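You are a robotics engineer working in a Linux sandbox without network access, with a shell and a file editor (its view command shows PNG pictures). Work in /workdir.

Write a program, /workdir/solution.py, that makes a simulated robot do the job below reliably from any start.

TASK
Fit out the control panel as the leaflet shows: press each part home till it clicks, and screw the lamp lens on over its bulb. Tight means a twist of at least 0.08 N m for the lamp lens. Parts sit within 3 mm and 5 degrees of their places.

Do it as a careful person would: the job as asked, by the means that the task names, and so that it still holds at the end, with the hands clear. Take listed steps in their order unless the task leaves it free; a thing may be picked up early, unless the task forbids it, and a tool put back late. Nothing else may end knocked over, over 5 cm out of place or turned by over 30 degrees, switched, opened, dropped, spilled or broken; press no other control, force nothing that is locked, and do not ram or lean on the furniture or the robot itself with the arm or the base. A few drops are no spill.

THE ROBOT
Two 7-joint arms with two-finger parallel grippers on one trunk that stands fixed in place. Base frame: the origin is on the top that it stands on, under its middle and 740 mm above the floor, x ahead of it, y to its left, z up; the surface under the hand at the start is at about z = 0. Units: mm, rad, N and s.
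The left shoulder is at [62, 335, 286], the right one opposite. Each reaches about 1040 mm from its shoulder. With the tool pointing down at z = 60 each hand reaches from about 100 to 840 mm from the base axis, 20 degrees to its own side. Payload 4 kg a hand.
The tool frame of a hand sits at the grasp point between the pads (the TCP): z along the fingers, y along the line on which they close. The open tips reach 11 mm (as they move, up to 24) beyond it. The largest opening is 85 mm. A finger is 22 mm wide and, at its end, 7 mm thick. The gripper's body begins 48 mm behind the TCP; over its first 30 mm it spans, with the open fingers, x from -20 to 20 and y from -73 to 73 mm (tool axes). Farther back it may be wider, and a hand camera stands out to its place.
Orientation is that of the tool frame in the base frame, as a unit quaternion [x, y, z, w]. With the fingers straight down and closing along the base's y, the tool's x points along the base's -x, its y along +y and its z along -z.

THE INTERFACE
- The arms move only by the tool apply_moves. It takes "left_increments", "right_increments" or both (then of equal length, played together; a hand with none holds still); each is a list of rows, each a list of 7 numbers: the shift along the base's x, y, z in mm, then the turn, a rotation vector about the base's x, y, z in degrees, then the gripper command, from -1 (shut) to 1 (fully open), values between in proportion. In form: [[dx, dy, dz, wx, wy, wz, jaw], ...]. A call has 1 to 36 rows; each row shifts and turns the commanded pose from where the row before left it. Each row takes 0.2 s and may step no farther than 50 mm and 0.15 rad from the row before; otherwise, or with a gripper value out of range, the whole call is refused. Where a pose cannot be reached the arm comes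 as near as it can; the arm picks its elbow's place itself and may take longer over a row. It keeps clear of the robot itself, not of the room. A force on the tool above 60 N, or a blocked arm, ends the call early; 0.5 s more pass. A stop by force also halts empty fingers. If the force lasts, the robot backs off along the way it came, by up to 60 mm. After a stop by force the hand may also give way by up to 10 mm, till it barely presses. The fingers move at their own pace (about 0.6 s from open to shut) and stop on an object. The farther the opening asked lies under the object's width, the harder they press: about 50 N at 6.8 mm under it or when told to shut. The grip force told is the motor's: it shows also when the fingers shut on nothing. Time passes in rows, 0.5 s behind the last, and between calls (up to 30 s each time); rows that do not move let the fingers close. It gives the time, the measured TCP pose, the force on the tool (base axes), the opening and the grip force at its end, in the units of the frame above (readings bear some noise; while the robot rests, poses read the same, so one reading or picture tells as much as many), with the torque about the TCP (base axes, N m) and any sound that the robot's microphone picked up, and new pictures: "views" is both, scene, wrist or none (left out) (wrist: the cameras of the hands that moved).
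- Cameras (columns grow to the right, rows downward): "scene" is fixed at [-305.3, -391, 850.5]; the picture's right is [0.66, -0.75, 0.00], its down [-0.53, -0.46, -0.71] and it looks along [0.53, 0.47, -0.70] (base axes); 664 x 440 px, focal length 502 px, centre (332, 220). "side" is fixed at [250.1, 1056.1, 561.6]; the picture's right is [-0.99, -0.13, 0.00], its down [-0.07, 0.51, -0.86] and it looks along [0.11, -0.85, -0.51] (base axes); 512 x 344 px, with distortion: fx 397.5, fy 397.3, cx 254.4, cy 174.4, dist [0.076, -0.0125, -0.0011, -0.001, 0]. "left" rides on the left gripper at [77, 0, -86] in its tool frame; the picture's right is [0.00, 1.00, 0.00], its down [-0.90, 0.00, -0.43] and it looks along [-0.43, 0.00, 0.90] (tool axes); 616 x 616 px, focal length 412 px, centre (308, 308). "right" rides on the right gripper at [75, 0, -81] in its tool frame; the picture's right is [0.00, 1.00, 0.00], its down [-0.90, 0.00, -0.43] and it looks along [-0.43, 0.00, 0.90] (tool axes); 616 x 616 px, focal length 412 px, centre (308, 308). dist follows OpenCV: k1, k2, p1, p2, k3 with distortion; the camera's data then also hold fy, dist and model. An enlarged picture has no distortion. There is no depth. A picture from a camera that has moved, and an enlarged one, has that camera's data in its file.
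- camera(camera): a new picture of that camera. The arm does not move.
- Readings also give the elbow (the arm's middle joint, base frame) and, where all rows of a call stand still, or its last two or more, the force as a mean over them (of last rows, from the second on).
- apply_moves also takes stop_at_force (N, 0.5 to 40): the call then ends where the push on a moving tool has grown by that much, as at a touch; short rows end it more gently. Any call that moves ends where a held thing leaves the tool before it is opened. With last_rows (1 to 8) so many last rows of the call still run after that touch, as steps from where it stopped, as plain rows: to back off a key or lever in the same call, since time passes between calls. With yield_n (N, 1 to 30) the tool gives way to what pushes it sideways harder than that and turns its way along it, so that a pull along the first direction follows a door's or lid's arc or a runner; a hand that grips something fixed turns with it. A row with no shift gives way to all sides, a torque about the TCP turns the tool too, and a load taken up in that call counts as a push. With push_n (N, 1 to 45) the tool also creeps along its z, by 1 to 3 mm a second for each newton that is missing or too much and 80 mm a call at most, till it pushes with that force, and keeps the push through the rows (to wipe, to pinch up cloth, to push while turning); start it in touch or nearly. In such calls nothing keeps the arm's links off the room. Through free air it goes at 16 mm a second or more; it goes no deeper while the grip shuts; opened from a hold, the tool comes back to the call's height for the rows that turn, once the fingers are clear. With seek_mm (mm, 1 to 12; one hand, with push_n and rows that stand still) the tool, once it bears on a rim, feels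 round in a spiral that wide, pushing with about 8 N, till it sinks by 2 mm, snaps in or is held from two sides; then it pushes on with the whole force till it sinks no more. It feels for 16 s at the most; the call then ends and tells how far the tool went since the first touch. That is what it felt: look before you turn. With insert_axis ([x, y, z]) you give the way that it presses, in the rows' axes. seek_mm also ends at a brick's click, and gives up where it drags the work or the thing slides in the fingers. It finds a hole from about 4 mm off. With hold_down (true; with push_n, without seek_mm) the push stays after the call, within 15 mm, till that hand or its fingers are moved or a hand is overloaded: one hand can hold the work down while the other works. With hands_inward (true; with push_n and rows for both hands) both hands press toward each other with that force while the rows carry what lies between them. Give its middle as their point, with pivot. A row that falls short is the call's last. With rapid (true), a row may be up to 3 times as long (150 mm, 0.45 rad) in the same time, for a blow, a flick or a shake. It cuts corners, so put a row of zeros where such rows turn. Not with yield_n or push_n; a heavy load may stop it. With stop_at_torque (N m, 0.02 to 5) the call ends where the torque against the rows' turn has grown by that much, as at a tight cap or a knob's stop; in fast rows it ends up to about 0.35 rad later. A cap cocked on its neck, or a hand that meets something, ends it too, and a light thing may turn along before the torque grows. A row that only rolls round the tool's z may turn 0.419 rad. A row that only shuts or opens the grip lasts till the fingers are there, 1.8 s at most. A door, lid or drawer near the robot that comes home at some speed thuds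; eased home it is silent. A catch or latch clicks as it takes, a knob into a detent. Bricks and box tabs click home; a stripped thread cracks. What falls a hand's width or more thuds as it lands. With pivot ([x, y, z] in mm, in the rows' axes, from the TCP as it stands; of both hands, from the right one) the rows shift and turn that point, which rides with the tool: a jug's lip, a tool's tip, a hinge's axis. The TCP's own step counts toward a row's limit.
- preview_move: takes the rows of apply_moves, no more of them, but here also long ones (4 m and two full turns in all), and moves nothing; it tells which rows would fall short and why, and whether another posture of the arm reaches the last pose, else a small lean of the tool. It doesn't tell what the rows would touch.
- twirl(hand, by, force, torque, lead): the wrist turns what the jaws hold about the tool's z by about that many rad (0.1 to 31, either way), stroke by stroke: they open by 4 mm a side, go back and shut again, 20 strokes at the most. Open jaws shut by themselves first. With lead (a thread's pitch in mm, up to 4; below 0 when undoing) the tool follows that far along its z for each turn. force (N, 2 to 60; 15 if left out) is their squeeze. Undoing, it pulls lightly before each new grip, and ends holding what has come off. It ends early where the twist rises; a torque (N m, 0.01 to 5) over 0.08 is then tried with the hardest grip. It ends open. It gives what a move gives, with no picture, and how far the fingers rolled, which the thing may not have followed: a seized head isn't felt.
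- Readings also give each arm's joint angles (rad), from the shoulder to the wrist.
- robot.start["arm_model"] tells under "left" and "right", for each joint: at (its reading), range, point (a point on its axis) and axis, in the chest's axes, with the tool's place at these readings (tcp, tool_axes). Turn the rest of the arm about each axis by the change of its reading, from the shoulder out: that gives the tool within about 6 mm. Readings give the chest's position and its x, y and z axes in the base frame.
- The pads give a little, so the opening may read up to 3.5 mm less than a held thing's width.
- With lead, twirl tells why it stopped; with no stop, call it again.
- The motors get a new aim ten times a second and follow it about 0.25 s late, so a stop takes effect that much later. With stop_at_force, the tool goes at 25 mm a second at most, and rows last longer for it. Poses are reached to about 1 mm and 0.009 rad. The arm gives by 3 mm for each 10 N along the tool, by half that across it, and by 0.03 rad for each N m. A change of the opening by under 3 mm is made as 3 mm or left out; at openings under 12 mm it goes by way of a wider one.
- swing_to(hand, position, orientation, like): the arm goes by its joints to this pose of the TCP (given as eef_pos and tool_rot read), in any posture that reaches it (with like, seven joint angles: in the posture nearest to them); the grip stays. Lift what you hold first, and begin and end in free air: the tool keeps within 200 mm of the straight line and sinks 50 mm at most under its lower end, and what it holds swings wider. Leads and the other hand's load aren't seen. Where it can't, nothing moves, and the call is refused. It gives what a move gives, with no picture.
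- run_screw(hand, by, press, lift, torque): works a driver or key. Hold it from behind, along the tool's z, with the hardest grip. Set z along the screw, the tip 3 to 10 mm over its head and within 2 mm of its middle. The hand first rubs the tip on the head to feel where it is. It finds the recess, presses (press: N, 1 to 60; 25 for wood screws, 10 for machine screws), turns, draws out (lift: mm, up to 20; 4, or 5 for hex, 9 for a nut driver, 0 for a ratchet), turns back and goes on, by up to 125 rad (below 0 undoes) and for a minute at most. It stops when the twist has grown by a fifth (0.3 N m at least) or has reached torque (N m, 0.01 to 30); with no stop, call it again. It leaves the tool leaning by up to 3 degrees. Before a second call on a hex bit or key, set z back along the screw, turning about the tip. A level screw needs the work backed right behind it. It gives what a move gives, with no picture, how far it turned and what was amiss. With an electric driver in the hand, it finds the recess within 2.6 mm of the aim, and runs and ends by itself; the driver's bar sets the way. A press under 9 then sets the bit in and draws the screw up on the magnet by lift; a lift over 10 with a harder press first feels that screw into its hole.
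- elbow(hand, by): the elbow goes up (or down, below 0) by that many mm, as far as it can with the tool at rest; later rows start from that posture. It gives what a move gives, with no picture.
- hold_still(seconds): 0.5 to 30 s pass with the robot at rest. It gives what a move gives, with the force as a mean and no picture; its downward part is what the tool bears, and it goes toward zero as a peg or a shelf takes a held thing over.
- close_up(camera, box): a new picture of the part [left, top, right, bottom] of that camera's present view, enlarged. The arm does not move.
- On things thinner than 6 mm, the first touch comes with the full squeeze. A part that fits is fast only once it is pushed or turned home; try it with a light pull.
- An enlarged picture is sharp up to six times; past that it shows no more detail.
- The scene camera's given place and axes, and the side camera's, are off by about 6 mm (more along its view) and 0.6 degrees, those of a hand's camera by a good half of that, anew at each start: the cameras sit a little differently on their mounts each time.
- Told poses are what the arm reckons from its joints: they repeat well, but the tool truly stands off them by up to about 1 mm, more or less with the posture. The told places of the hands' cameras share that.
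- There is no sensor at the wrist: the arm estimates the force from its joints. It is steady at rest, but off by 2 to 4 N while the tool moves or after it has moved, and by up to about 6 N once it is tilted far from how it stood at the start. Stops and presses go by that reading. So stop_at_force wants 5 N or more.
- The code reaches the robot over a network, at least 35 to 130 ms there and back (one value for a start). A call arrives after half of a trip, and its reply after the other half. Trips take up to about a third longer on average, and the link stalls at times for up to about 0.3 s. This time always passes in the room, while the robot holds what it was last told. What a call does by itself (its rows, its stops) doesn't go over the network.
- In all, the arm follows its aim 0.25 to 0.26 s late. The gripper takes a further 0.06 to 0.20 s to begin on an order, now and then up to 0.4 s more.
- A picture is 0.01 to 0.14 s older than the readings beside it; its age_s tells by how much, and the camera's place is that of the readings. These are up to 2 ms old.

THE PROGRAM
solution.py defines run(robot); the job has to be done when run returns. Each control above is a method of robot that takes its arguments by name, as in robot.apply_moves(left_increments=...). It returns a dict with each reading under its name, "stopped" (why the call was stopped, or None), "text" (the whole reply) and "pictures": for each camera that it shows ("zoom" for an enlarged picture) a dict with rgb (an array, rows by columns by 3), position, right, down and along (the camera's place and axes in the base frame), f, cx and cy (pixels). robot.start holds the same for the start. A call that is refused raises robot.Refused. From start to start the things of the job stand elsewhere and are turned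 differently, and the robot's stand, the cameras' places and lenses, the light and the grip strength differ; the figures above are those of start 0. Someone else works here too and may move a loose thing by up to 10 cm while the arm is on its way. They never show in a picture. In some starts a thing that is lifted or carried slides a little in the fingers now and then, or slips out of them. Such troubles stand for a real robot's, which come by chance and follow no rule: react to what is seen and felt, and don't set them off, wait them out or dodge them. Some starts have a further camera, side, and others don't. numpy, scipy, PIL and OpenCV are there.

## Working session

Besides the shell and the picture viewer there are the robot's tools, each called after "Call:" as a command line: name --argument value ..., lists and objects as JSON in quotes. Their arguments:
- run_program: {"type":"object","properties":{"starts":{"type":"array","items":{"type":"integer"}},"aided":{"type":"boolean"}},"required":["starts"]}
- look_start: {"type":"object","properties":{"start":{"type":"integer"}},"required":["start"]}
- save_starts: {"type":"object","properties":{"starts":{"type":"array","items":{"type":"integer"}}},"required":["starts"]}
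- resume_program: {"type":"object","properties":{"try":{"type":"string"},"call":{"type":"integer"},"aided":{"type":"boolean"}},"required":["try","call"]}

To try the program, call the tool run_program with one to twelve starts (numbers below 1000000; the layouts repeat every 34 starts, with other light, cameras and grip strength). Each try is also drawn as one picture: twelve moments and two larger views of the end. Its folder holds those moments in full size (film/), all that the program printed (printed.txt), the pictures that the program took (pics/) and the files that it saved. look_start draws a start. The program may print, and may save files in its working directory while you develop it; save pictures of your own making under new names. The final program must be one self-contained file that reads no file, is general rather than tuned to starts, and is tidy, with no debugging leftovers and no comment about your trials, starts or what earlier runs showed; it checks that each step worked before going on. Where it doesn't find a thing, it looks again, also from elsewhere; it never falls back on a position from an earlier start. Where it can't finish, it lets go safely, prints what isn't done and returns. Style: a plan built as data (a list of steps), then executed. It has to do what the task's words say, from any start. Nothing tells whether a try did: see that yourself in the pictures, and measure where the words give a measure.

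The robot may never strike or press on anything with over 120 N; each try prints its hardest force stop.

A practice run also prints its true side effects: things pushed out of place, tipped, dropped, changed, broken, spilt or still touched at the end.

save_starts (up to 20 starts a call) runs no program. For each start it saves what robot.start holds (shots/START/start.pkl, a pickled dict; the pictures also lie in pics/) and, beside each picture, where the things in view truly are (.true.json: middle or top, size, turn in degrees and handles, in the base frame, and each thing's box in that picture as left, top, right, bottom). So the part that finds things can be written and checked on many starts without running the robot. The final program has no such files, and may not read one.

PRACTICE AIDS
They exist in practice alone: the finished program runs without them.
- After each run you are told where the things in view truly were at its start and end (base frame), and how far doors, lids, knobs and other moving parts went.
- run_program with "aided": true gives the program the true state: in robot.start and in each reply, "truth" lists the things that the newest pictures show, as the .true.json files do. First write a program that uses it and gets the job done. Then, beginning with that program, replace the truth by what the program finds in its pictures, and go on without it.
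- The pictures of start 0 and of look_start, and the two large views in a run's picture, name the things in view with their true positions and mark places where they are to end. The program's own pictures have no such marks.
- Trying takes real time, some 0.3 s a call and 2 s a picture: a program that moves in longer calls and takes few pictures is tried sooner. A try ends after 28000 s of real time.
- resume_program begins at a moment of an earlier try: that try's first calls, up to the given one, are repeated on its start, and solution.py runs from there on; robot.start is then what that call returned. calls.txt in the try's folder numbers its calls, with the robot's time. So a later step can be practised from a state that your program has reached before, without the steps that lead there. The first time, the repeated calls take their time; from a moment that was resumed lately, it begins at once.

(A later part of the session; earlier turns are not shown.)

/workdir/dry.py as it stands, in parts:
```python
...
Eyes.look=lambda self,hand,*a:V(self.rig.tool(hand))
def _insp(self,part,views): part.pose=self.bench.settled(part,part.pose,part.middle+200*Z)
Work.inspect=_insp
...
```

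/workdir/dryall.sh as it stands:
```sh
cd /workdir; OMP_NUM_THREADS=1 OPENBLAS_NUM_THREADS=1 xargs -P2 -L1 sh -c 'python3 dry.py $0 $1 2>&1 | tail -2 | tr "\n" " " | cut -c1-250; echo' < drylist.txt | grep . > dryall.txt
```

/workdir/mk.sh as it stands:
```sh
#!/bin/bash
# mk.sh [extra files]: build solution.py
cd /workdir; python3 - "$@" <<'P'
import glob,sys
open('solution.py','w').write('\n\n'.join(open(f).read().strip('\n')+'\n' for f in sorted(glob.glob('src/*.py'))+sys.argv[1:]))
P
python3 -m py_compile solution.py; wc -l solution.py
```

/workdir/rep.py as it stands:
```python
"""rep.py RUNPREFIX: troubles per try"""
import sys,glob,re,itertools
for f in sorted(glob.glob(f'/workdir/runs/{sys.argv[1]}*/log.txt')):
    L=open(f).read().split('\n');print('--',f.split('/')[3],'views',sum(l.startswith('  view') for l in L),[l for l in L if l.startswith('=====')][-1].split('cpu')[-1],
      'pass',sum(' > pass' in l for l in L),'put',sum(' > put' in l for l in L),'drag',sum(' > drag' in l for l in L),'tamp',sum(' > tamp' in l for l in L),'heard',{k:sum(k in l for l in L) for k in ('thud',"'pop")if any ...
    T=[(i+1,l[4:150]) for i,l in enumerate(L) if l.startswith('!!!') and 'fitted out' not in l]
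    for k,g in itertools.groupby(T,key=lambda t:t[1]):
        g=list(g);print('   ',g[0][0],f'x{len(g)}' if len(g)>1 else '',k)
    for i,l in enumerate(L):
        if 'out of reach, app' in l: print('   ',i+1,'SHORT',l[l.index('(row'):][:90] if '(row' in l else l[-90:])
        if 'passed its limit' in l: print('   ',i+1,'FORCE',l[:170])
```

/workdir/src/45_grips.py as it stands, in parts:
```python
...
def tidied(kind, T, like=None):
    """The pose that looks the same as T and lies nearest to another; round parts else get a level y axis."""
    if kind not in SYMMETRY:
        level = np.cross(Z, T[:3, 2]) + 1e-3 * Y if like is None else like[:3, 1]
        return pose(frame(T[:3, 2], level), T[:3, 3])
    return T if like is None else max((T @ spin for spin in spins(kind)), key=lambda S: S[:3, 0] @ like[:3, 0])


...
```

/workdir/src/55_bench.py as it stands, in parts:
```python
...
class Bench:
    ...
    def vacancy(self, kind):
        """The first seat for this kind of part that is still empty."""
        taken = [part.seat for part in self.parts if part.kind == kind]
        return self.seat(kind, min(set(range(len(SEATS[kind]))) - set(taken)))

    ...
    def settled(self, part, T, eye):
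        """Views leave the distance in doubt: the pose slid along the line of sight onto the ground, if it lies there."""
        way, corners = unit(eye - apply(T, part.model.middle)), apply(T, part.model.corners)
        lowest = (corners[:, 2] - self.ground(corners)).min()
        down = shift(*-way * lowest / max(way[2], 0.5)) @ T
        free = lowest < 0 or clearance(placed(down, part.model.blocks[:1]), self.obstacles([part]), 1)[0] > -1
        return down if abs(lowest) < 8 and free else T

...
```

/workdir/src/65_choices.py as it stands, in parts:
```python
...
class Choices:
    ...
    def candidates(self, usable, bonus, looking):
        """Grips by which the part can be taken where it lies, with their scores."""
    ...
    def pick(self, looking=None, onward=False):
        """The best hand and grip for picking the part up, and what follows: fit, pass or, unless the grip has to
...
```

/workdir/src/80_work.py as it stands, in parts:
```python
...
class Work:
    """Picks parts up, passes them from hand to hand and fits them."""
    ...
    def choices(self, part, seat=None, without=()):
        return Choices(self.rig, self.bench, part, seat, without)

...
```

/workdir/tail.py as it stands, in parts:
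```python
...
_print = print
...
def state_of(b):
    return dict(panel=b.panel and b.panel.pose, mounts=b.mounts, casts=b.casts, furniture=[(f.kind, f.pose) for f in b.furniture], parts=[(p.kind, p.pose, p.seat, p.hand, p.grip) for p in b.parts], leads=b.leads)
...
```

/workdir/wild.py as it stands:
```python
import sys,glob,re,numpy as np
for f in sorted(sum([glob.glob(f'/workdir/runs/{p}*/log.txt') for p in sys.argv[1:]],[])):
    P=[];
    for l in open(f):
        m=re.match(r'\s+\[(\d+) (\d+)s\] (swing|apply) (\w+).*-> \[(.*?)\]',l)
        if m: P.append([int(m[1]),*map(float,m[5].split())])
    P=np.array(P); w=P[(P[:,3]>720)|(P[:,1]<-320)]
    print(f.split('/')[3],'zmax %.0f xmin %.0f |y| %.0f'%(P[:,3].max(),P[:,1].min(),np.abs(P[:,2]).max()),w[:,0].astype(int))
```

```bash
cd /workdir && sed 's/The panel is fitted out. | troubles/OK/' dryall.txt | awk '{printf "%s; ", $0}'; echo; grep -h '!!!' $(for k in $(seq 0 33); do echo dry/$k/log.txt; done) | grep -v fitted | cut -c1-150; sed -i 's#/workdir/runs/{p}#/workdir/runs/{p}#' wild.py; python3 wild.py ../dry/ | awk '$3>700' | cut -c1-100
```

```text
OK 0 calls 381 0 sim 677 calls 381 cpu 70 ; OK 0 calls 401 1 sim 727 calls 401 cpu 80 ; OK 0 calls 390 2 sim 662 calls 390 cpu 65 ; OK 0 calls 388 3 sim 652 calls 388 cpu 65 ; OK 0 calls 389 4 sim 687 calls 389 cpu 45 ; OK 0 calls 384 5 sim 667 calls 384 cpu 44 ; OK 0 calls 396 6 sim 713 calls 396 cpu 59 ; OK 0 calls 403 7 sim 703 calls 403 cpu 52 ; OK 0 calls 406 8 sim 731 calls 406 cpu 48 ; OK 0 calls 427 9 sim 764 calls 427 cpu 51 ; OK 0 calls 398 10 sim 681 calls 398 cpu 50 ; OK 0 calls 417 11 sim 713 calls 417 cpu 58 ; OK 0 calls 403 12 sim 679 calls 403 cpu 57 ; OK 0 calls 431 13 sim 773 calls 431 cpu 58 ; OK 0 calls 437 14 sim 765 calls 437 cpu 54 ; OK 0 calls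 384 15 sim 693 calls 384 cpu 53 ; OK 0 calls 375 17 sim 644 calls 375 cpu 44 ; OK 1 calls 488 18 sim 916 calls 488 cpu 77 ; call cap ; OK 0 calls 427 19 sim 714 calls 427 cpu 46 ; OK 0 calls 417 20 sim 707 calls 417 cpu 48 ; OK 0 calls 372 21 sim 626 calls 372 cpu 43 ; OK 0 calls 386 22 sim 652 calls 386 cpu 42 ; OK 0 calls 375 23 sim 661 calls 375 cpu 42 ; OK 0 calls 388 24 sim 677 calls 388 cpu 46 ; OK 0 calls 397 25 sim 671 calls 397 cpu 44 ; OK 0 calls 393 26 sim 675 calls 393 cpu 47 ; OK 0 calls 412 27 sim 700 calls 412 cpu 41 ; OK 0 calls 400 29 sim 704 calls 400 cpu 39 ; OK 0 calls 395 30 sim 709 calls 395 cpu 45 ; OK 0 calls 403 31 sim 677 calls 403 cpu 38 ; OK 0 calls 388 32 sim 680 calls 388 cpu 46 ; OK 0 calls 372 33 sim 631 calls 372 cpu 48 ; call cap ; 
!!! press in link plug 1 of 2: no grip brings the link plug to its seat
!!! press in link plug 2 of 2: no grip brings the link plug to its seat
!!! press in link plug 2 of 2: no grip brings the link plug to its seat
!!! press in link plug 2 of 2: no grip brings the link plug to its seat
!!! press in link plug 2 of 2: no grip brings the link plug to its seat
!!! press in link plug 2 of 2: no grip brings the link plug to its seat
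!!! press in link plug 2 of 2: no grip brings the link plug to its seat
!!! press in link plug 2 of 2: no grip brings the link plug to its seat
!!! press in link plug 2 of 2: no grip brings the link plug to its seat
!!! press in link plug 2 of 2: no grip brings the link plug to its seat
!!! press in link plug 2 of 2: no grip brings the link plug to its seat
!!! press in link plug 2 of 2: no grip brings the link plug to its seat
!!! press in link plug 2 of 2: no grip brings the link plug to its seat
!!! press in the green button: the right hand finds no way to [195. 272. 125.]
!!! press in the bulb: no grip brings the bulb to its seat
!!! press in the bulb: no grip brings the bulb to its seat
!!! press in the bulb: no grip brings the bulb to its seat
!!! press in the bulb: no grip brings the bulb to its seat
!!! press in the bulb: no grip brings the bulb to its seat
!!! press in the bulb: no grip brings the bulb to its seat
!!! press in the bulb: no grip brings the bulb to its seat
!!! press in the bulb: no grip brings the bulb to its seat
!!! press in the bulb: no grip brings the bulb to its seat
!!! press in the bulb: no grip brings the bulb to its seat
!!! press in the bulb: no grip brings the bulb to its seat
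!!! press in the bulb: no grip brings the bulb to its seat
```

```bash
cd /workdir && for k in 16 28; do echo "== $k"; grep -n '!!!' dry/$k/log.txt | head -1; n=$(grep -n '!!!' dry/$k/log.txt | head -1 | cut -d: -f1); head -$((n+60)) dry/$k/log.txt | grep -v '^  \[' | tail -32 | cut -c1-150; done; grep -n -B12 -A3 '!!! press' dry/18/log.txt | cut -c1-150
```

```text
== 16
105:!!! press in link plug 1 of 2: no grip brings the link plug to its seat
===== survey the bench cpu 6 call 0
===== press in link plug 1 of 2 cpu 6 call 0
 > pick_up link plug [215. 253.  15.] None
  grasp link plug right w44 merit -0.14 fits False slant 0 None
 > put_down link plug [215. 253.  85.] right
 > pick_up link plug [100. 139.  13.] None
  grasp link plug right w30 merit 0.00 fits False slant 0 None
 > put_down link plug [100. 139.  85.] right
 > pick_up link plug [100. 119.  13.] None
  grasp link plug right w30 merit 0.00 fits False slant 0 None
 > put_down link plug [100. 119.  85.] right
 > pick_up link plug [100. 119.  13.] None
  grasp link plug right w30 merit 0.00 fits False slant 0 None
 > put_down link plug [100. 119.  85.] right
 > pick_up link plug [100. 119.  13.] None
  grasp link plug right w30 merit 0.00 fits False slant 0 None
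 > put_down link plug [100. 119.  85.] right
 > pick_up link plug [100. 119.  13.] None
  grasp link plug right w30 merit 0.00 fits False slant 0 None
 > put_down link plug [100. 119.  85.] right
!!! press in link plug 1 of 2: no grip brings the link plug to its seat
 > pick_up link plug [372. 515.   6.] None
  grasp link plug left w38 merit 0.64 fits False slant 4 None
 > pass_over link plug [367. 513.  78.] left
  grasp link plug right w14 merit 0.93 fits True slant 45 None
===== press in link plug 2 of 2 cpu 19 call 112
 > pick_up link plug [100. 119.  13.] None
  grasp link plug right w30 merit 0.00 fits False slant 0 None
 > put_down link plug [100. 119.  85.] right
 > pick_up link plug [100. 119.  13.] None
  grasp link plug right w30 merit 0.00 fits False slant 0 None
 > put_down link plug [100. 119.  85.] right
== 28
408:!!! press in the bulb: no grip brings the bulb to its seat
  grasp relay left w22 merit 1.00 fits True slant 52 None
===== press in the bulb cpu 27 call 258
 > pick_up bulb [ 130. -284.    7.] None
  grasp bulb left w24 merit -0.36 fits False slant 20 None
 > put_down bulb [ 136. -261.   73.] left
 > pick_up bulb [141. -41.   5.] None
  grasp bulb left w16 merit -0.03 fits False slant 0 None
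 > put_down bulb [141. -41.  77.] left
 > pick_up bulb [141. -41.   5.] None
  grasp bulb left w16 merit -0.03 fits False slant 0 None
 > put_down bulb [141. -41.  77.] left
 > pick_up bulb [141. -41.   5.] None
  grasp bulb left w16 merit -0.03 fits False slant 0 None
 > put_down bulb [141. -41.  77.] left
 > pick_up bulb [141. -41.   5.] None
  grasp bulb left w16 merit -0.03 fits False slant 0 None
 > put_down bulb [141. -41.  77.] left
 > pick_up bulb [141. -41.   5.] None
  grasp bulb left w16 merit -0.03 fits False slant 0 None
 > put_down bulb [141. -41.  77.] left
!!! press in the bulb: no grip brings the bulb to its seat
 > pick_up bulb [141. -41.   5.] None
  grasp bulb left w16 merit -0.03 fits False slant 0 None
 > put_down bulb [141. -41.  77.] left
 > pick_up bulb [141. -41.   5.] None
  grasp bulb left w16 merit -0.03 fits False slant 0 None
 > put_down bulb [141. -41.  77.] left
 > pick_up bulb [141. -41.   5.] None
  grasp bulb left w16 merit -0.03 fits False slant 0 None
 > put_down bulb [141. -41.  77.] left
 > pick_up bulb [141. -41.   5.] None
  grasp bulb left w16 merit -0.03 fits False slant 0 None
504-  [430 824s] swing right   -> [439.9 -89.  213.4] F[0. 0. 0.] w58.0/0  [('heard', None), ('fingers rolled', 18)]
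505-  [431 826s] swing right   -> [400.  -83.  149.1] F[0. 0. 0.] w58.0/0  [('heard', None), ('fingers rolled', 18)]
506-  [432 827s] apply right d[0. 0. 0.] n1 jaw36  -> [400.  -83.  149.1] F[0. 0. 0.] w36.0/0  [('heard', None), ('fingers rolled', 18)]
507-  [433 828s] apply right d[-0.  12.9 -7.6] n1 jaw36  -> [400.  -70.1 141.5] F[0. 0. 0.] w36.0/0  [('heard', None), ('fingers rolled', 18)]
508-  [434 830s] apply right d[ -0.   38.9 -22.7] n10 jaw36 {'stop_at_force': 9} -> [400.  -31.2 118.8] F[0. 0. 0.] w36.0/0  [('heard', None), ('finge
509-  [435 831s] apply right d[0. 0. 0.] n1 jaw0  -> [400.  -31.2 118.8] F[0. 0. 0.] w27.0/0  [('heard', None), ('fingers rolled', 18)]
510-  grasp green button right w27 merit 0.59 fits True slant 60 None
511-  [436 832s] apply left d[0. 0. 0.] n1 jaw36  -> [400.    0.1 115. ] F[0. 0. 0.] w36.0/0  [('heard', None), ('fingers rolled', 18)]
512-  [437 833s] apply left d[-0.  13.   7.4] n3 jaw36 {'stop_at_force': 25} -> [400.   13.1 122.4] F[0. 0. 0.] w36.0/0  [('heard', None), ('fingers r
513-  [438 834s] apply left d[-0.  47.8 27.3] n2 jaw36  -> [400.   60.9 149.7] F[0. 0. 0.] w36.0/0  [('heard', None), ('fingers rolled', 18)]
514-  [439 840s] swing left   -> [329.9 560.1 340. ] F[0. 0. 0.] w36.0/0  [('heard', None), ('fingers rolled', 18)]
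515-  [440 842s] apply left d[-199.9  159.9   40. ] n7 jaw36  -> [130. 720. 380.] F[0. 0. 0.] w36.0/0  [('heard', None), ('fingers rolled', 18)]
516:!!! press in the green button: the right hand finds no way to [195. 272. 125.]
517-  [442 846s] swing right   -> [320.  119.7 170. ] F[0. 0. 0.] w27.0/0  [('heard', None), ('fingers rolled', 18)]
518-  [443 849s] swing right   -> [194.6 272.  124.8] F[0. 0. 0.] w27.0/0  [('heard', None), ('fingers rolled', 18)]
519-  [444 850s] apply right d[  0.1  -0.  -48. ] n2 jaw0  -> [194.6 271.9  76.8] F[0. 0. 0.] w27.0/0  [('heard', None), ('fingers rolled', 18)]
```

```bash
cd /workdir && cat > h_dbg.py <<'E'
_pu=Work.put_down
def pu(self,part,_pu=_pu):
    _pu(self,part)
    if part.shifts>=2:
        B=self.bench; part.pose=B.settled(part,part.pose,part.middle+200*Z)
        pickle.dump((state_of(B),self.rig.jaw,self.rig.exits,self.rig.barred,{k:v for k,v in self.rig.reading.items() if k!='pictures'}),open('/workdir/dry/stop_%d.pkl'%S,'wb'))
        ch=self.choices(part,B.vacancy(part.kind)); _print(part.pose, ch.pick(onward=True))
        g=ch.grips; c=ch.candidates(~g['rough'],0,None); _print(len(c),[(x['width'],round(x['bare'])) for _,x in c][:10])
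        part.pose=tidied(part.kind,part.pose); ch=self.choices(part,B.vacancy(part.kind)); _print(ch.pick(onward=True))
        raise SystemExit
Work.put_down=pu
E
for k in 16 28; do HOOK=h_dbg.py python3 dry.py $(grep "^$k " drylist.txt) & done; wait
```

```text
[[ -0.34  -0.64  -0.69 106.62]
 [  0.31   0.61  -0.73 125.97]
 [  0.89  -0.46  -0.01  14.88]
 [  0.     0.     0.     1.  ]] None
0 []
None
[[  0.21  -0.67   0.71 135.43]
 [ -0.21   0.68   0.7  -46.05]
 [ -0.95  -0.3    0.     6.97]
 [  0.     0.     0.     1.  ]] None
0 []
('left', ([[ -0.  ,   0.  ,   1.  , -20.49], [  0.  ,   1.  ,   0.  ,   0.  ], [ -1.  ,   0.  ,  -0.  , -12.25], [  0.  ,   0.  ,   0.  ,   1.  ]], 9., 0.31, 16.65, False, False), 'pass')
```

```bash
cd /workdir && sed -i 's/part.pose=self.bench.settled(part,part.pose,part.middle+200\*Z)/part.pose=tidied(part.kind,self.bench.settled(part,part.pose,part.middle+200*Z))/' dry.py && ./mk.sh tail.py
```

```text
2714 solution.py
```

Call:
run_program --starts '[2016,2017,2018,2019,2020,2021,2022,2024]' --aided true

```text
start 2016: the program ran to its end; ended at 1699 s after 928 calls; force stops 0; side effects: none; picture: runs/036_start2016/film.png
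truly, at the start (base frame, mm): porcelain fuse middle [310.0, 280.0, 12.0], turned -102.0 degrees; porcelain fuse middle [302.0, 536.0, 12.0], turned 170.0 degrees; porcelain fuse middle [390.0, 476.0, 12.0], turned -5.0 degrees; link plug middle [444.0, 248.0, 7.0], turned 155.0 degrees; link plug middle [457.0, 324.0, 7.0], turned 91.0 degrees; blue relay middle [406.0, -233.0, 32.0], turned 7.0 degrees; blue relay middle [461.0, -325.0, 11.0], turned 80.0 degrees; blue relay middle [252.0, -368.0, 11.0], turned -118.0 degrees; brake timer middle [53.0, -148.0, 22.0], turned -10.0 degrees; pilot bulb middle [265.0, -143.0, 7.0], turned 89.0 degrees; lamp lens middle [172.0, 293.0, 15.0], turned 17.0 degrees; green button head middle [118.0, 129.0, 8.0], turned 82.0 degrees; black button head middle [344.0, -122.0, 8.0], turned -78.0 degrees; red button head middle [178.0, -235.0, 12.0], turned 126.0 degrees; leaflet middle [573.0, -38.0, 133.0], turned -91.0 degrees; relay holder middle [379.0, -267.0, 9.0], turned -90.0 degrees
truly, at the end (base frame, mm): porcelain fuse middle [388.0, 205.0, 35.0], turned 90.0 degrees; porcelain fuse middle [388.0, 101.0, 35.0], turned -90.0 degrees; porcelain fuse middle [388.0, 153.0, 35.0], turned 90.0 degrees; link plug middle [388.0, -38.0, 30.0], turned 90.0 degrees; link plug middle [388.0, 32.0, 30.0], turned 90.0 degrees; blue relay middle [310.0, 149.0, 40.0], turned 90.0 degrees; blue relay middle [310.0, 93.0, 40.0], turned 90.0 degrees; blue relay middle [310.0, 205.0, 40.0], turned 90.0 degrees; brake timer middle [310.0, -4.0, 47.0], turned -90.0 degrees; pilot bulb middle [244.0, 202.0, 42.0], turned 127.0 degrees; lamp lens middle [244.0, 202.0, 46.0], turned -99.0 degrees; green button head middle [244.0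, 122.0, 38.0], turned 50.0 degrees; black button head middle [244.0, 42.0, 38.0], turned -49.0 degrees; red button head middle [244.0, -38.0, 42.0], turned 156.0 degrees; fuse holder middle [285.0, 390.0, 9.0], turned -90.0 degrees; relay holder middle [379.0, -267.0, 9.0], turned -90.0 degrees
The panel is fitted out. | troubles 8 calls 926

start 2017: the program ran to its end; ended at 1367 s after 704 calls; force stops 0; side effects: none; picture: runs/036_start2017/film.png
truly, at the start (base frame, mm): porcelain fuse middle [301.0, 342.0, 27.0], turned 99.0 degrees; porcelain fuse middle [251.0, 479.0, 12.0], turned 75.0 degrees; porcelain fuse middle [124.0, 81.0, 12.0], turned -107.0 degrees; link plug middle [341.0, 270.0, 7.0], turned -103.0 degrees; link plug middle [367.0, 364.0, 7.0], turned -62.0 degrees; blue relay middle [133.0, -52.0, 11.0], turned -100.0 degrees; blue relay middle [281.0, -108.0, 28.0], turned 0.0 degrees; blue relay middle [393.0, -293.0, 11.0], turned 33.0 degrees; brake timer middle [151.0, -213.0, 22.0], turned -14.0 degrees; pilot bulb middle [270.0, -458.0, 7.0], turned 162.0 degrees; lamp lens middle [49.0, 206.0, 15.0], turned -147.0 degrees; green button head middle [68.0, -247.0, 8.0], turned 15.0 degrees; black button head middle [399.0, -166.0, 8.0], turned -51.0 degrees; red button head middle [40.0, -150.0, 12.0], turned 84.0 degrees; leaflet middle [543.0, -6.0, 133.0], turned -94.0 degrees; relay holder middle [280.0, -280.0, 9.0], turned -90.0 degrees
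truly, at the end (base frame, mm): porcelain fuse middle [338.0, 51.0, 35.0], turned 90.0 degrees; porcelain fuse middle [338.0, 103.0, 35.0], turned 90.0 degrees; porcelain fuse middle [338.0, 155.0, 35.0], turned 90.0 degrees; link plug middle [338.0, -88.0, 30.0], turned 90.0 degrees; link plug middle [338.0, -18.0, 31.0], turned 90.0 degrees; blue relay middle [260.0, 155.0, 41.0], turned -90.0 degrees; blue relay middle [260.0, 43.0, 40.0], turned 90.0 degrees; blue relay middle [260.0, 99.0, 40.0], turned -90.0 degrees; brake timer middle [260.0, -54.0, 47.0], turned -90.0 degrees; lamp lens middle [194.0, 152.0, 46.0], turned -131.0 degrees; green button head middle [194.0, 72.0, 38.0], turned 135.0 degrees; black button head middle [194.0, -8.0, 38.0], turned 9.0 degrees; red button head middle [194.0, -88.0, 42.0], turned 83.0 degrees; fuse holder middle [235.0, 339.0, 9.0], turned -90.0 degrees; relay holder middle [280.0, -280.0, 9.0], turned -90.0 degrees
The panel is fitted out. | troubles 1 calls 698

start 2018: the program ran to its end; ended at 1323 s after 667 calls; force stops 0; side effects: none; picture: runs/036_start2018/film.png
truly, at the start (base frame, mm): porcelain fuse middle [373.0, 405.0, 12.0], turned 143.0 degrees; porcelain fuse middle [383.0, 173.0, 14.0], turned 103.0 degrees; porcelain fuse middle [162.0, 44.0, 12.0], turned -131.0 degrees; link plug middle [180.0, 219.0, 7.0], turned -96.0 degrees; link plug middle [484.0, 258.0, 7.0], turned -131.0 degrees; blue relay middle [320.0, -53.0, 19.0], turned -46.0 degrees; blue relay middle [388.0, -464.0, 11.0], turned 170.0 degrees; blue relay middle [287.0, -470.0, 11.0], turned -132.0 degrees; brake timer middle [434.0, -69.0, 37.0], turned -29.0 degrees; pilot bulb middle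 [49.0, -249.0, 7.0], turned 129.0 degrees; lamp lens middle [143.0, 294.0, 15.0], turned -60.0 degrees; green button head middle [119.0, -167.0, 8.0], turned 118.0 degrees; black button head middle [116.0, -231.0, 8.0], turned 75.0 degrees; red button head middle [362.0, -210.0, 12.0], turned 13.0 degrees; leaflet middle [621.0, -6.0, 133.0], turned -91.0 degrees; relay holder middle [330.0, -330.0, 9.0], turned -90.0 degrees
truly, at the end (base frame, mm): porcelain fuse middle [389.0, 1.0, 35.0], turned 90.0 degrees; porcelain fuse middle [388.0, 105.0, 35.0], turned -90.0 degrees; porcelain fuse middle [388.0, 53.0, 35.0], turned 90.0 degrees; link plug middle [388.0, -68.0, 30.0], turned 90.0 degrees; link plug middle [388.0, -138.0, 30.0], turned 90.0 degrees; blue relay middle [310.0, -7.0, 40.0], turned -90.0 degrees; blue relay middle [310.0, 49.0, 40.0], turned -90.0 degrees; blue relay middle [310.0, 105.0, 40.0], turned -90.0 degrees; brake timer middle [310.0, -104.0, 47.0], turned -90.0 degrees; pilot bulb middle [244.0, 102.0, 42.0], turned 124.0 degrees; lamp lens middle [244.0, 102.0, 46.0], turned 170.0 degrees; green button head middle [244.0, 22.0, 38.0], turned 147.0 degrees; black button head middle [244.0, -58.0, 38.0], turned 105.0 degrees; red button head middle [244.0, -138.0, 42.0], turned 73.0 degrees; relay holder middle [330.0, -330.0, 9.0], turned -90.0 degrees; fuse holder middle [285.0, 290.0, 9.0], turned -90.0 degrees
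The panel is fitted out. | troubles 2 calls 664

start 2019: the program ran to its end; ended at 1199 s after 606 calls; force stops 0; side effects: none; picture: runs/036_start2019/film.png
truly, at the start (base frame, mm): porcelain fuse middle [90.0, 134.0, 12.0], turned -129.0 degrees; porcelain fuse middle [205.0, 491.0, 12.0], turned 168.0 degrees; porcelain fuse middle [338.0, 497.0, 12.0], turned 72.0 degrees; link plug middle [425.0, 202.0, 19.0], turned 165.0 degrees; link plug middle [278.0, 208.0, 7.0], turned 163.0 degrees; blue relay middle [239.0, -175.0, 11.0], turned 6.0 degrees; blue relay middle [343.0, 1.0, 32.0], turned -90.0 degrees; blue relay middle [413.0, -228.0, 11.0], turned -111.0 degrees; brake timer middle [120.0, 3.0, 22.0], turned 147.0 degrees; pilot bulb middle [182.0, -152.0, 7.0], turned 34.0 degrees; lamp lens middle [168.0, 154.0, 15.0], turned 169.0 degrees; green button head middle [155.0, -63.0, 8.0], turned -178.0 degrees; black button head middle [268.0, -415.0, 8.0], turned 124.0 degrees; red button head middle [43.0, -90.0, 12.0], turned 149.0 degrees; leaflet middle [558.0, 9.0, 133.0], turned -90.0 degrees; relay holder middle [330.0, -280.0, 9.0], turned -90.0 degrees
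truly, at the end (base frame, mm): porcelain fuse middle [388.0, 103.0, 35.0], turned 90.0 degrees; porcelain fuse middle [388.0, 155.0, 35.0], turned 90.0 degrees; porcelain fuse middle [388.0, 51.0, 35.0], turned 90.0 degrees; link plug middle [388.0, -18.0, 30.0], turned 90.0 degrees; link plug middle [388.0, -88.0, 30.0], turned 90.0 degrees; blue relay middle [310.0, 155.0, 40.0], turned -90.0 degrees; blue relay middle [310.0, 43.0, 40.0], turned -90.0 degrees; blue relay middle [310.0, 99.0, 40.0], turned -90.0 degrees; brake timer middle [310.0, -54.0, 47.0], turned -90.0 degrees; pilot bulb middle [244.0, 152.0, 42.0], turned -120.0 degrees; lamp lens middle [244.0, 152.0, 46.0], turned -179.0 degrees; green button head middle [244.0, 72.0, 38.0], turned -148.0 degrees; black button head middle [244.0, -8.0, 38.0], turned 153.0 degrees; red button head middle [244.0, -88.0, 42.0], turned 179.0 degrees; fuse holder middle [285.0, 340.0, 9.0], turned -90.0 degrees; relay holder middle [329.0, -280.0, 9.0], turned -90.0 degrees
The panel is fitted out. | troubles 1 calls 606

start 2020: the program ran to its end; ended at 1262 s after 655 calls; force stops 0; side effects: none; picture: runs/036_start2020/film.png
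truly, at the start (base frame, mm): porcelain fuse middle [77.0, 113.0, 12.0], turned -112.0 degrees; porcelain fuse middle [361.0, 322.0, 12.0], turned 15.0 degrees; porcelain fuse middle [416.0, 188.0, 12.0], turned -18.0 degrees; link plug middle [243.0, 260.0, 7.0], turned 172.0 degrees; link plug middle [147.0, 184.0, 7.0], turned 150.0 degrees; blue relay middle [425.0, -478.0, 11.0], turned -121.0 degrees; blue relay middle [451.0, -419.0, 11.0], turned -86.0 degrees; blue relay middle [414.0, -201.0, 15.0], turned -77.0 degrees; brake timer middle [273.0, -589.0, 22.0], turned 123.0 degrees; pilot bulb middle [187.0, -366.0, 7.0], turned -176.0 degrees; lamp lens middle [430.0, 117.0, 15.0], turned 153.0 degrees; green button head middle [148.0, -158.0, 8.0], turned -83.0 degrees; black button head middle [420.0, -566.0, 8.0], turned 40.0 degrees; red button head middle [69.0, -418.0, 12.0], turned -46.0 degrees; leaflet middle [584.0, -85.0, 133.0], turned -93.0 degrees; relay holder middle [330.0, -430.0, 9.0], turned -90.0 degrees
truly, at the end (base frame, mm): porcelain fuse middle [388.0, -99.0, 35.0], turned 90.0 degrees; porcelain fuse middle [388.0, -47.0, 35.0], turned 90.0 degrees; porcelain fuse middle [388.0, 5.0, 35.0], turned 90.0 degrees; link plug middle [388.0, -238.0, 31.0], turned 90.0 degrees; link plug middle [388.0, -168.0, 30.0], turned -90.0 degrees; blue relay middle [310.0, 5.0, 40.0], turned -90.0 degrees; blue relay middle [310.0, -51.0, 40.0], turned 90.0 degrees; blue relay middle [310.0, -107.0, 40.0], turned 90.0 degrees; brake timer middle [310.0, -204.0, 47.0], turned -90.0 degrees; pilot bulb middle [244.0, 2.0, 42.0], turned 125.0 degrees; lamp lens middle [244.0, 2.0, 46.0], turned -180.0 degrees; green button head middle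 [244.0, -78.0, 38.0], turned -53.0 degrees; black button head middle [244.0, -158.0, 38.0], turned -170.0 degrees; red button head middle [244.0, -238.0, 42.0], turned 43.0 degrees; relay holder middle [329.0, -430.0, 9.0], turned -90.0 degrees; leaflet middle [579.0, 820.0, 133.0], turned -90.0 degrees
The panel is fitted out. | troubles 1 calls 652

start 2021: the program ran to its end; ended at 1154 s after 572 calls; force stops 0; side effects: none; picture: runs/036_start2021/film.png
truly, at the start (base frame, mm): porcelain fuse middle [180.0, 284.0, 12.0], turned -34.0 degrees; porcelain fuse middle [156.0, 206.0, 12.0], turned -78.0 degrees; porcelain fuse middle [309.0, 270.0, 12.0], turned 56.0 degrees; link plug middle [322.0, 523.0, 7.0], turned 82.0 degrees; link plug middle [167.0, 493.0, 7.0], turned 103.0 degrees; blue relay middle [175.0, 23.0, 11.0], turned 144.0 degrees; blue relay middle [158.0, -140.0, 11.0], turned 78.0 degrees; blue relay middle [207.0, -361.0, 11.0], turned 160.0 degrees; brake timer middle [545.0, -304.0, 22.0], turned -143.0 degrees; pilot bulb middle [431.0, -241.0, 7.0], turned 96.0 degrees; lamp lens middle [512.0, 232.0, 15.0], turned -98.0 degrees; green button head middle [222.0, -268.0, 8.0], turned 47.0 degrees; black button head middle [63.0, -251.0, 8.0], turned 158.0 degrees; red button head middle [212.0, -204.0, 12.0], turned -8.0 degrees; leaflet middle [599.0, -25.0, 133.0], turned -85.0 degrees; relay holder middle [330.0, -230.0, 9.0], turned -90.0 degrees
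truly, at the end (base frame, mm): porcelain fuse middle [388.0, 101.0, 35.0], turned 90.0 degrees; porcelain fuse middle [388.0, 153.0, 35.0], turned 90.0 degrees; porcelain fuse middle [388.0, 205.0, 35.0], turned 90.0 degrees; link plug middle [388.0, 32.0, 30.0], turned 90.0 degrees; link plug middle [388.0, -38.0, 30.0], turned -90.0 degrees; blue relay middle [310.0, 149.0, 40.0], turned -90.0 degrees; blue relay middle [310.0, 93.0, 40.0], turned -90.0 degrees; blue relay middle [310.0, 205.0, 40.0], turned -90.0 degrees; brake timer middle [310.0, -4.0, 47.0], turned -90.0 degrees; lamp lens middle [244.0, 202.0, 46.0], turned 120.0 degrees; green button head middle [244.0, 122.0, 38.0], turned 77.0 degrees; black button head middle [244.0, 42.0, 38.0], turned 128.0 degrees; red button head middle [244.0, -38.0, 42.0], turned -8.0 degrees; fuse holder middle [285.0, 390.0, 9.0], turned -90.0 degrees
The panel is fitted out. | troubles 1 calls 570

start 2022: the program ran to its end; ended at 1219 s after 608 calls; force stops 0; side effects: none; picture: runs/036_start2022/film.png
truly, at the start (base frame, mm): porcelain fuse middle [530.0, 360.0, 12.0], turned -89.0 degrees; porcelain fuse middle [-8.0, 198.0, 12.0], turned 127.0 degrees; porcelain fuse middle [266.0, 525.0, 12.0], turned -24.0 degrees; link plug middle [377.0, 516.0, 7.0], turned -79.0 degrees; link plug middle [215.0, 258.0, 15.0], turned 0.0 degrees; blue relay middle [307.0, -96.0, 19.0], turned -90.0 degrees; blue relay middle [145.0, -274.0, 11.0], turned 117.0 degrees; blue relay middle [388.0, -92.0, 26.0], turned 51.0 degrees; brake timer middle [491.0, -274.0, 22.0], turned -58.0 degrees; pilot bulb middle [229.0, -398.0, 7.0], turned 68.0 degrees; lamp lens middle [343.0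, 271.0, 15.0], turned 165.0 degrees; green button head middle [504.0, -188.0, 8.0], turned 105.0 degrees; black button head middle [229.0, -188.0, 8.0], turned -45.0 degrees; red button head middle [153.0, -2.0, 12.0], turned 120.0 degrees; leaflet middle [561.0, 76.0, 133.0], turned -91.0 degrees; relay holder middle [366.0, -201.0, 9.0], turned -92.0 degrees
truly, at the end (base frame, mm): porcelain fuse middle [388.0, 205.0, 35.0], turned 90.0 degrees; porcelain fuse middle [388.0, 101.0, 35.0], turned 90.0 degrees; porcelain fuse middle [388.0, 153.0, 35.0], turned 90.0 degrees; link plug middle [388.0, -38.0, 30.0], turned -90.0 degrees; link plug middle [388.0, 32.0, 30.0], turned 90.0 degrees; blue relay middle [310.0, 149.0, 40.0], turned -90.0 degrees; blue relay middle [310.0, 205.0, 40.0], turned -90.0 degrees; blue relay middle [310.0, 93.0, 40.0], turned 90.0 degrees; brake timer middle [310.0, -4.0, 47.0], turned -90.0 degrees; pilot bulb middle [244.0, 202.0, 42.0], turned -109.0 degrees; lamp lens middle [244.0, 202.0, 46.0], turned -174.0 degrees; green button head middle [244.0, 122.0, 38.0], turned 165.0 degrees; black button head middle [244.0, 42.0, 38.0], turned -15.0 degrees; red button head middle [244.0, -38.0, 42.0], turned 170.0 degrees; fuse holder middle [285.0, 390.0, 9.0], turned -90.0 degrees
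The panel is fitted out. | troubles 0 calls 606

start 2024: the program ran to its end; ended at 1314 s after 661 calls; force stops 0; side effects: none; picture: runs/036_start2024/film.png
truly, at the start (base frame, mm): porcelain fuse middle [187.0, 706.0, 12.0], turned -61.0 degrees; porcelain fuse middle [200.0, 423.0, 14.0], turned 14.0 degrees; porcelain fuse middle [320.0, 705.0, 12.0], turned -133.0 degrees; link plug middle [333.0, 571.0, 7.0], turned -95.0 degrees; link plug middle [393.0, 451.0, 7.0], turned -43.0 degrees; blue relay middle [98.0, -23.0, 11.0], turned 52.0 degrees; blue relay middle [363.0, -48.0, 11.0], turned -99.0 degrees; blue relay middle [114.0, 55.0, 11.0], turned 119.0 degrees; brake timer middle [-9.0, -175.0, 22.0], turned 68.0 degrees; pilot bulb middle [316.0, 4.0, 7.0], turned -92.0 degrees; lamp lens middle [-41.0, 384.0, 15.0], turned 107.0 degrees; green button head middle [297.0, -228.0, 8.0], turned -68.0 degrees; black button head middle [139.0, -146.0, 8.0], turned 16.0 degrees; red button head middle [260.0, 43.0, 12.0], turned 0.0 degrees; relay holder middle [264.0, -79.0, 9.0], turned -95.0 degrees; leaflet middle [555.0, 277.0, 133.0], turned -95.0 degrees
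truly, at the end (base frame, mm): porcelain fuse middle [338.0, 355.0, 35.0], turned -90.0 degrees; porcelain fuse middle [338.0, 303.0, 35.0], turned -90.0 degrees; porcelain fuse middle [338.0, 251.0, 35.0], turned 90.0 degrees; link plug middle [338.0, 182.0, 30.0], turned 90.0 degrees; link plug middle [338.0, 112.0, 30.0], turned 90.0 degrees; blue relay middle [260.0, 299.0, 40.0], turned -90.0 degrees; blue relay middle [260.0, 243.0, 40.0], turned 90.0 degrees; blue relay middle [260.0, 355.0, 40.0], turned -90.0 degrees; brake timer middle [260.0, 146.0, 47.0], turned -90.0 degrees; pilot bulb middle [194.0, 352.0, 42.0], turned 161.0 degrees; lamp lens middle [194.0, 352.0, 46.0], turned 78.0 degrees; green button head middle [194.0, 272.0, 38.0], turned -63.0 degrees; black button head middle [194.0, 192.0, 38.0], turned -103.0 degrees; red button head middle [194.0, 112.0, 42.0], turned 0.0 degrees; leaflet middle [519.0, -700.0, 133.0], turned -90.0 degrees; cork gasket middle [265.0, -790.0, 16.0], turned -90.0 degrees
The panel is fitted out. | troubles 1 calls 649
```

```bash
cd /workdir; python3 rep.py 036; python3 wild.py 036 | awk '$3>700'
```

```text
-- 036_start2016 views 98  200 call 924 pass 13 put 3 drag 0 tamp 8 heard {}
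    511 x8 press in the bulb: the bulb won't click home
-- 036_start2017 views 91  186 call 696 pass 11 put 5 drag 0 tamp 0 heard {}
    171  press in link plug 2 of 2: the left hand closed to 0 mm, not on the link plug as planned
-- 036_start2018 views 79  178 call 662 pass 12 put 4 drag 0 tamp 0 heard {}
    200  press in fuse 1 of 3: the left hand met something on its way to the fuse
    297  press in fuse 3 of 3: the left hand met something on its way to the fuse
-- 036_start2019 views 74  154 call 604 pass 10 put 3 drag 0 tamp 0 heard {}
    273  press in fuse 3 of 3: the left hand closed to 0 mm, not on the fuse as planned
-- 036_start2020 views 80  163 call 650 pass 13 put 3 drag 0 tamp 0 heard {}
    264  press in fuse 3 of 3: the right hand closed to 0 mm, not on the fuse as planned
    328 SHORT (row 2: the arm would meet the robot's body; short by 8.0 mm and 0.087 rad)")]
    330 SHORT (row 2: the arm would meet the robot's body; short by 8.0 mm and 0.105 rad)")]
    333 SHORT (row 1: the arm would meet the robot's body; short by 9.0 mm and 0.087 rad)")]
    335 SHORT (row 1: the arm would meet the robot's body; short by 9.0 mm and 0.087 rad)")]
    338 SHORT (row 1: the arm would meet the robot's body; short by 9.0 mm and 0.087 rad)")]
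    340 SHORT (row 1: the arm would meet the robot's body; short by 9.0 mm and 0.087 rad)")]
-- 036_start2021 views 72  162 call 567 pass 10 put 0 drag 0 tamp 0 heard {}
    188  press in fuse 2 of 3: the fuse isn't where it was
-- 036_start2022 views 73  176 call 604 pass 11 put 3 drag 0 tamp 0 heard {}
-- 036_start2024 views 72  152 call 646 pass 11 put 3 drag 0 tamp 0 heard {}
    344  press in the timer: the timer has shifted in the fingers
```

```bash
cd /workdir && n=$(grep -n '===== press in the bulb' runs/036_start2016/log.txt | cut -d: -f1); sed -n "$n,\$p" runs/036_start2016/log.txt | awk '/===== screw/{exit} {print}' > /tmp/b.txt; head -66 /tmp/b.txt | cut -c1-190 | grep -v swing
```

```text
===== press in the bulb cpu 127 call 416
 > pick_up bulb [ 264. -147.    8.] None
  [417 762s] apply left d[0. 0. 0.] n1 jaw58  -> [311.6  92.6 122.1] F[ 0.  0. -2.] w57.6/0  
  view 56 left [ 264. -147.    8.]
  inspect bulb v[56] trust 1.20 share 0.94 moved [ 0.3 -1.5 -0.6] turned 5.5 TRUTH off [-0.3 -0.7  0. ] tilt 90/90 
  [422 771s] apply left d[ 2.2 -4.1 -0.4] n1 jaw58  -> [ 265.6 -126.2   97. ] F[ 2.  3. -1.] w57.6/0  
  [423 772s] apply left d[0. 0. 0.] n1 jaw25  -> [ 265.7 -126.2   96.8] F[ 2.  3. -1.] w24.5/0  
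  [424 776s] apply left d[ -0.6   0.1 -69.4] n14 jaw25 {'stop_at_force': 9} -> [ 265.2 -125.6   27.2] F[ 0. -0.  0.] w24.5/0  
  [425 777s] apply left d[0. 0. 0.] n1 jaw0  -> [ 265.1 -125.9   26.9] F[ 1. -0.  0.] w8.8/51  
  grasp bulb left w9 merit 0.23 fits False slant 0 None
  [426 778s] apply left d[ 0.   0.1 15. ] n3 jaw0 {'stop_at_force': 25} -> [ 265.2 -126.5   42.4] F[ 3.  0. -1.] w8.8/50  
  [427 779s] apply left d[-0.1  1.  55. ] n2 jaw0  -> [ 264.8 -125.3   97.2] F[ 2. -2. -0.] w8.8/51  
 > pass_over bulb [ 264. -148.   77.] left
  [428 783s] apply right d[ -68.9 -285.1  175.6] n9 jaw37  -> [ 329.7 -560.5  340.4] F[-2.  4.  1.] w36.7/0  
  [431 789s] apply right d[0. 0. 0.] n1 jaw58  -> [ 329.9 -560.1  340. ] F[-2.  4.  1.] w58.0/0  
  [432 792s] apply right d[   0.   250.2 -167. ] n14 jaw58  -> [ 329.2 -309.2  173.7] F[-2. -1. -2.] w58.0/0  
  view 57 left [ 330. -255.  117.]
  view 58 right [ 330. -255.  117.]
  inspect_held bulb v[57, 58] trust 1.08 share 0.93 moved [ 0.1  0.1 -0.3] turned 0.8 TRUTH off [ 0.3 -0.3  0.3] tilt 45/45 
  [437 796s] apply right d[0. 0. 0.] n1 jaw23  -> [ 329.6 -309.4  174. ] F[-1.  0. -2.] w22.8/0  
  [438 797s] apply right d[  1.2   9.7 -12.5] n1 jaw23  -> [ 330.2 -300.3  160.5] F[-1.  2. -1.] w22.8/0  
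  [439 800s] apply right d[  0.2  32.4 -30.7] n9 jaw23 {'stop_at_force': 9} -> [ 330.5 -267.9  130. ] F[-1.  0. -3.] w22.8/0  
  [440 801s] apply right d[0. 0. 0.] n1 jaw0  -> [ 330.4 -267.8  130. ] F[ 0.  1. -3.] w13.9/51  
  grasp bulb right w14 merit 0.45 fits True slant 45 None
  [441 802s] apply left d[0. 0. 0.] n1 jaw18  -> [ 330.2 -224.9  115.1] F[-0.  3.  1.] w18.0/0  
  [442 803s] apply left d[-0.  10.7 10.5] n3 jaw18 {'stop_at_force': 25} -> [ 330.8 -213.8  125.7] F[ 0.  2. -1.] w18.0/0  
  [443 804s] apply left d[-0.7 38.6 38.6] n2 jaw18  -> [ 329.2 -174.8  164. ] F[2. 1. 0.] w18.0/0  
  [444 809s] apply left d[  0.8 734.8 176. ] n19 jaw18  -> [329.6 560.2 340.6] F[ 0. -3. -2.] w18.0/0  
  [445 814s] apply right d[-86.  469.9   3.9] n21 jaw0  -> [244.7 203.2 134.7] F[-1.  1. -3.] w13.9/51  
  [446 815s] apply right d[ -0.3  -1.2 -48.9] n2 jaw0  -> [244.7 201.9  86. ] F[-1.  1. -1.] w13.9/51  
  view 59 right [245. 202.  53.]
  inspect_held bulb v[59] trust 0.95 share 0.81 moved [-0.1  0.4 -0.3] turned 1.1 TRUTH off [-0.5  0.1 -0.5] tilt 1/1 
  aim bulb shift [-0.6  0.4 -0. ] tool [244.2 201.8  65.1] slant 1
  [449 817s] apply right d[-0.3  0.2 -8. ] n1 jaw0  -> [244.2 202.2  77.6] F[-1.  2. -0.] w13.9/51  
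  [450 819s] apply right d[ -0.   -0.4 -15.5] n8 jaw0 {'stop_at_force': 10} -> [244.1 202.   66.9] F[-3.  1.  5.] w13.9/51  
  [451 821s] apply right d[0. 0. 0.] n8 jaw0 {'push_n': 20} -> [243.8 202.3  66.7] F[-4. -4. 20.] w13.9/51  
  [452 823s] apply right d[0. 0. 0.] n8 jaw0 {'push_n': 32} -> [243.8 202.3  66.6] F[-5. -8. 32.] w13.9/51  
  [453 825s] apply right d[0. 0. 0.] n8 jaw0 {'push_n': 45} -> [243.7 202.4  63. ] F[ -5. -14.  45.] w13.9/51  
  [454 828s] apply right d[0. 0. 0.] n8 jaw0 {'push_n': 6} -> [243.8 202.3  63.2] F[-0.  1.  6.] w13.9/51  
  view 60 right [244. 203.  41.]
  inspect_held bulb v[60] trust 0.96 share 0.81 moved [ 0.6 -0.1  2.8] turned 1.9 TRUTH off [-0.1  1.  -1.6] tilt 2/1 
  aim bulb shift [-0.7  0.5 -0.3] tool [242.5 202.7  62. ] slant 1
  [457 831s] apply right d[0. 0. 0.] n1 jaw24  -> [243.8 202.   63.2] F[ 0.  1. -1.] w24.5/0  
  [458 832s] apply right d[ 0.  0. 15.] n3 jaw24 {'stop_at_force': 25} -> [244.6 200.8  74.7] F[-1. -0. -1.] w24.5/0  
  [459 833s] apply right d[-0.8  1.2 59.1] n2 jaw24  -> [243.5 201.8 133.4] F[-2.  2. -2.] w24.5/0  
 > tamp bulb [243. 203.  46.] None
  [460 834s] apply right d[-0.3  1.2 14.2] n1 jaw24  -> [242.9 203.6 147.5] F[-2. -0. -0.] w24.5/0  
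  [461 835s] apply right d[0. 0. 0.] n1 jaw0  -> [242.7 204.  147.6] F[-3. -0. -1.] w0.0/37  
  [462 838s] apply right d[  0.5  -1.  -54. ] n11 jaw0 {'stop_at_force': 10} -> [243.1 202.5  93. ] F[-2. -0. -0.] w0.0/37  
  [463 841s] apply right d[  0.1   0.5 -19.4] n10 jaw0 {'stop_at_force': 6} -> [243.1 202.6  79.5] F[-2. -1.  0.] w0.0/41 stopped in row 10 (right hand): TOUCH; the commanded pose now  
  [464 843s] apply right d[0. 0. 0.] n8 jaw0 {'push_n': 20} -> [243.  203.   79.1] F[-4. -6. 19.] w0.0/40  
  [465 845s] apply right d[0. 0. 0.] n8 jaw0 {'push_n': 32} -> [243.3 204.2  78.3] F[ -4. -12.  32.] w0.0/41  
  [466 847s] apply right d[0. 0. 0.] n8 jaw0 {'push_n': 45} -> [243.2 204.2  78.2] F[ -5. -16.  45.] w0.0/40  
  [467 849s] apply right d[0. 0. 0.] n8 jaw0 {'push_n': 6} -> [243.  203.   79.4] F[-3. -3.  6.] w0.0/41  
  [468 852s] apply right d[  0.   0. -16.] n8 jaw0  -> [243.3 204.1  78.4] F[ -6. -10.  30.] w0.0/41  
  [469 853s] apply right d[ 0.  0. 15.] n3 jaw0 {'stop_at_force': 25} -> [243.  202.7  79.3] F[-3. -3.  7.] w0.0/41  
  [470 854s] apply right d[ 0.3  1.4 68.3] n2 jaw0  -> [242.7 203.  143. ] F[-1.  1. -2.] w0.0/37  
  [471 854s] apply right d[0.6 1.1 4.6] n1 jaw0  -> [244.  204.9 146.8] F[-0.  1.  0.] w0.0/37  
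!!! press in the bulb: the bulb won't click home
 > pick_up bulb [243. 203.  46.] None
  [473 859s] apply right d[0. 0. 0.] n1 jaw58  -> [244.  204.7 146.5] F[-0.  1.  0.] w58.0/0  
  [474 860s] apply right d[-0.7 -1.7 -9. ] n1 jaw58  -> [243.6 203.2 137.5] F[-1.  2.  1.] w58.0/0  
```

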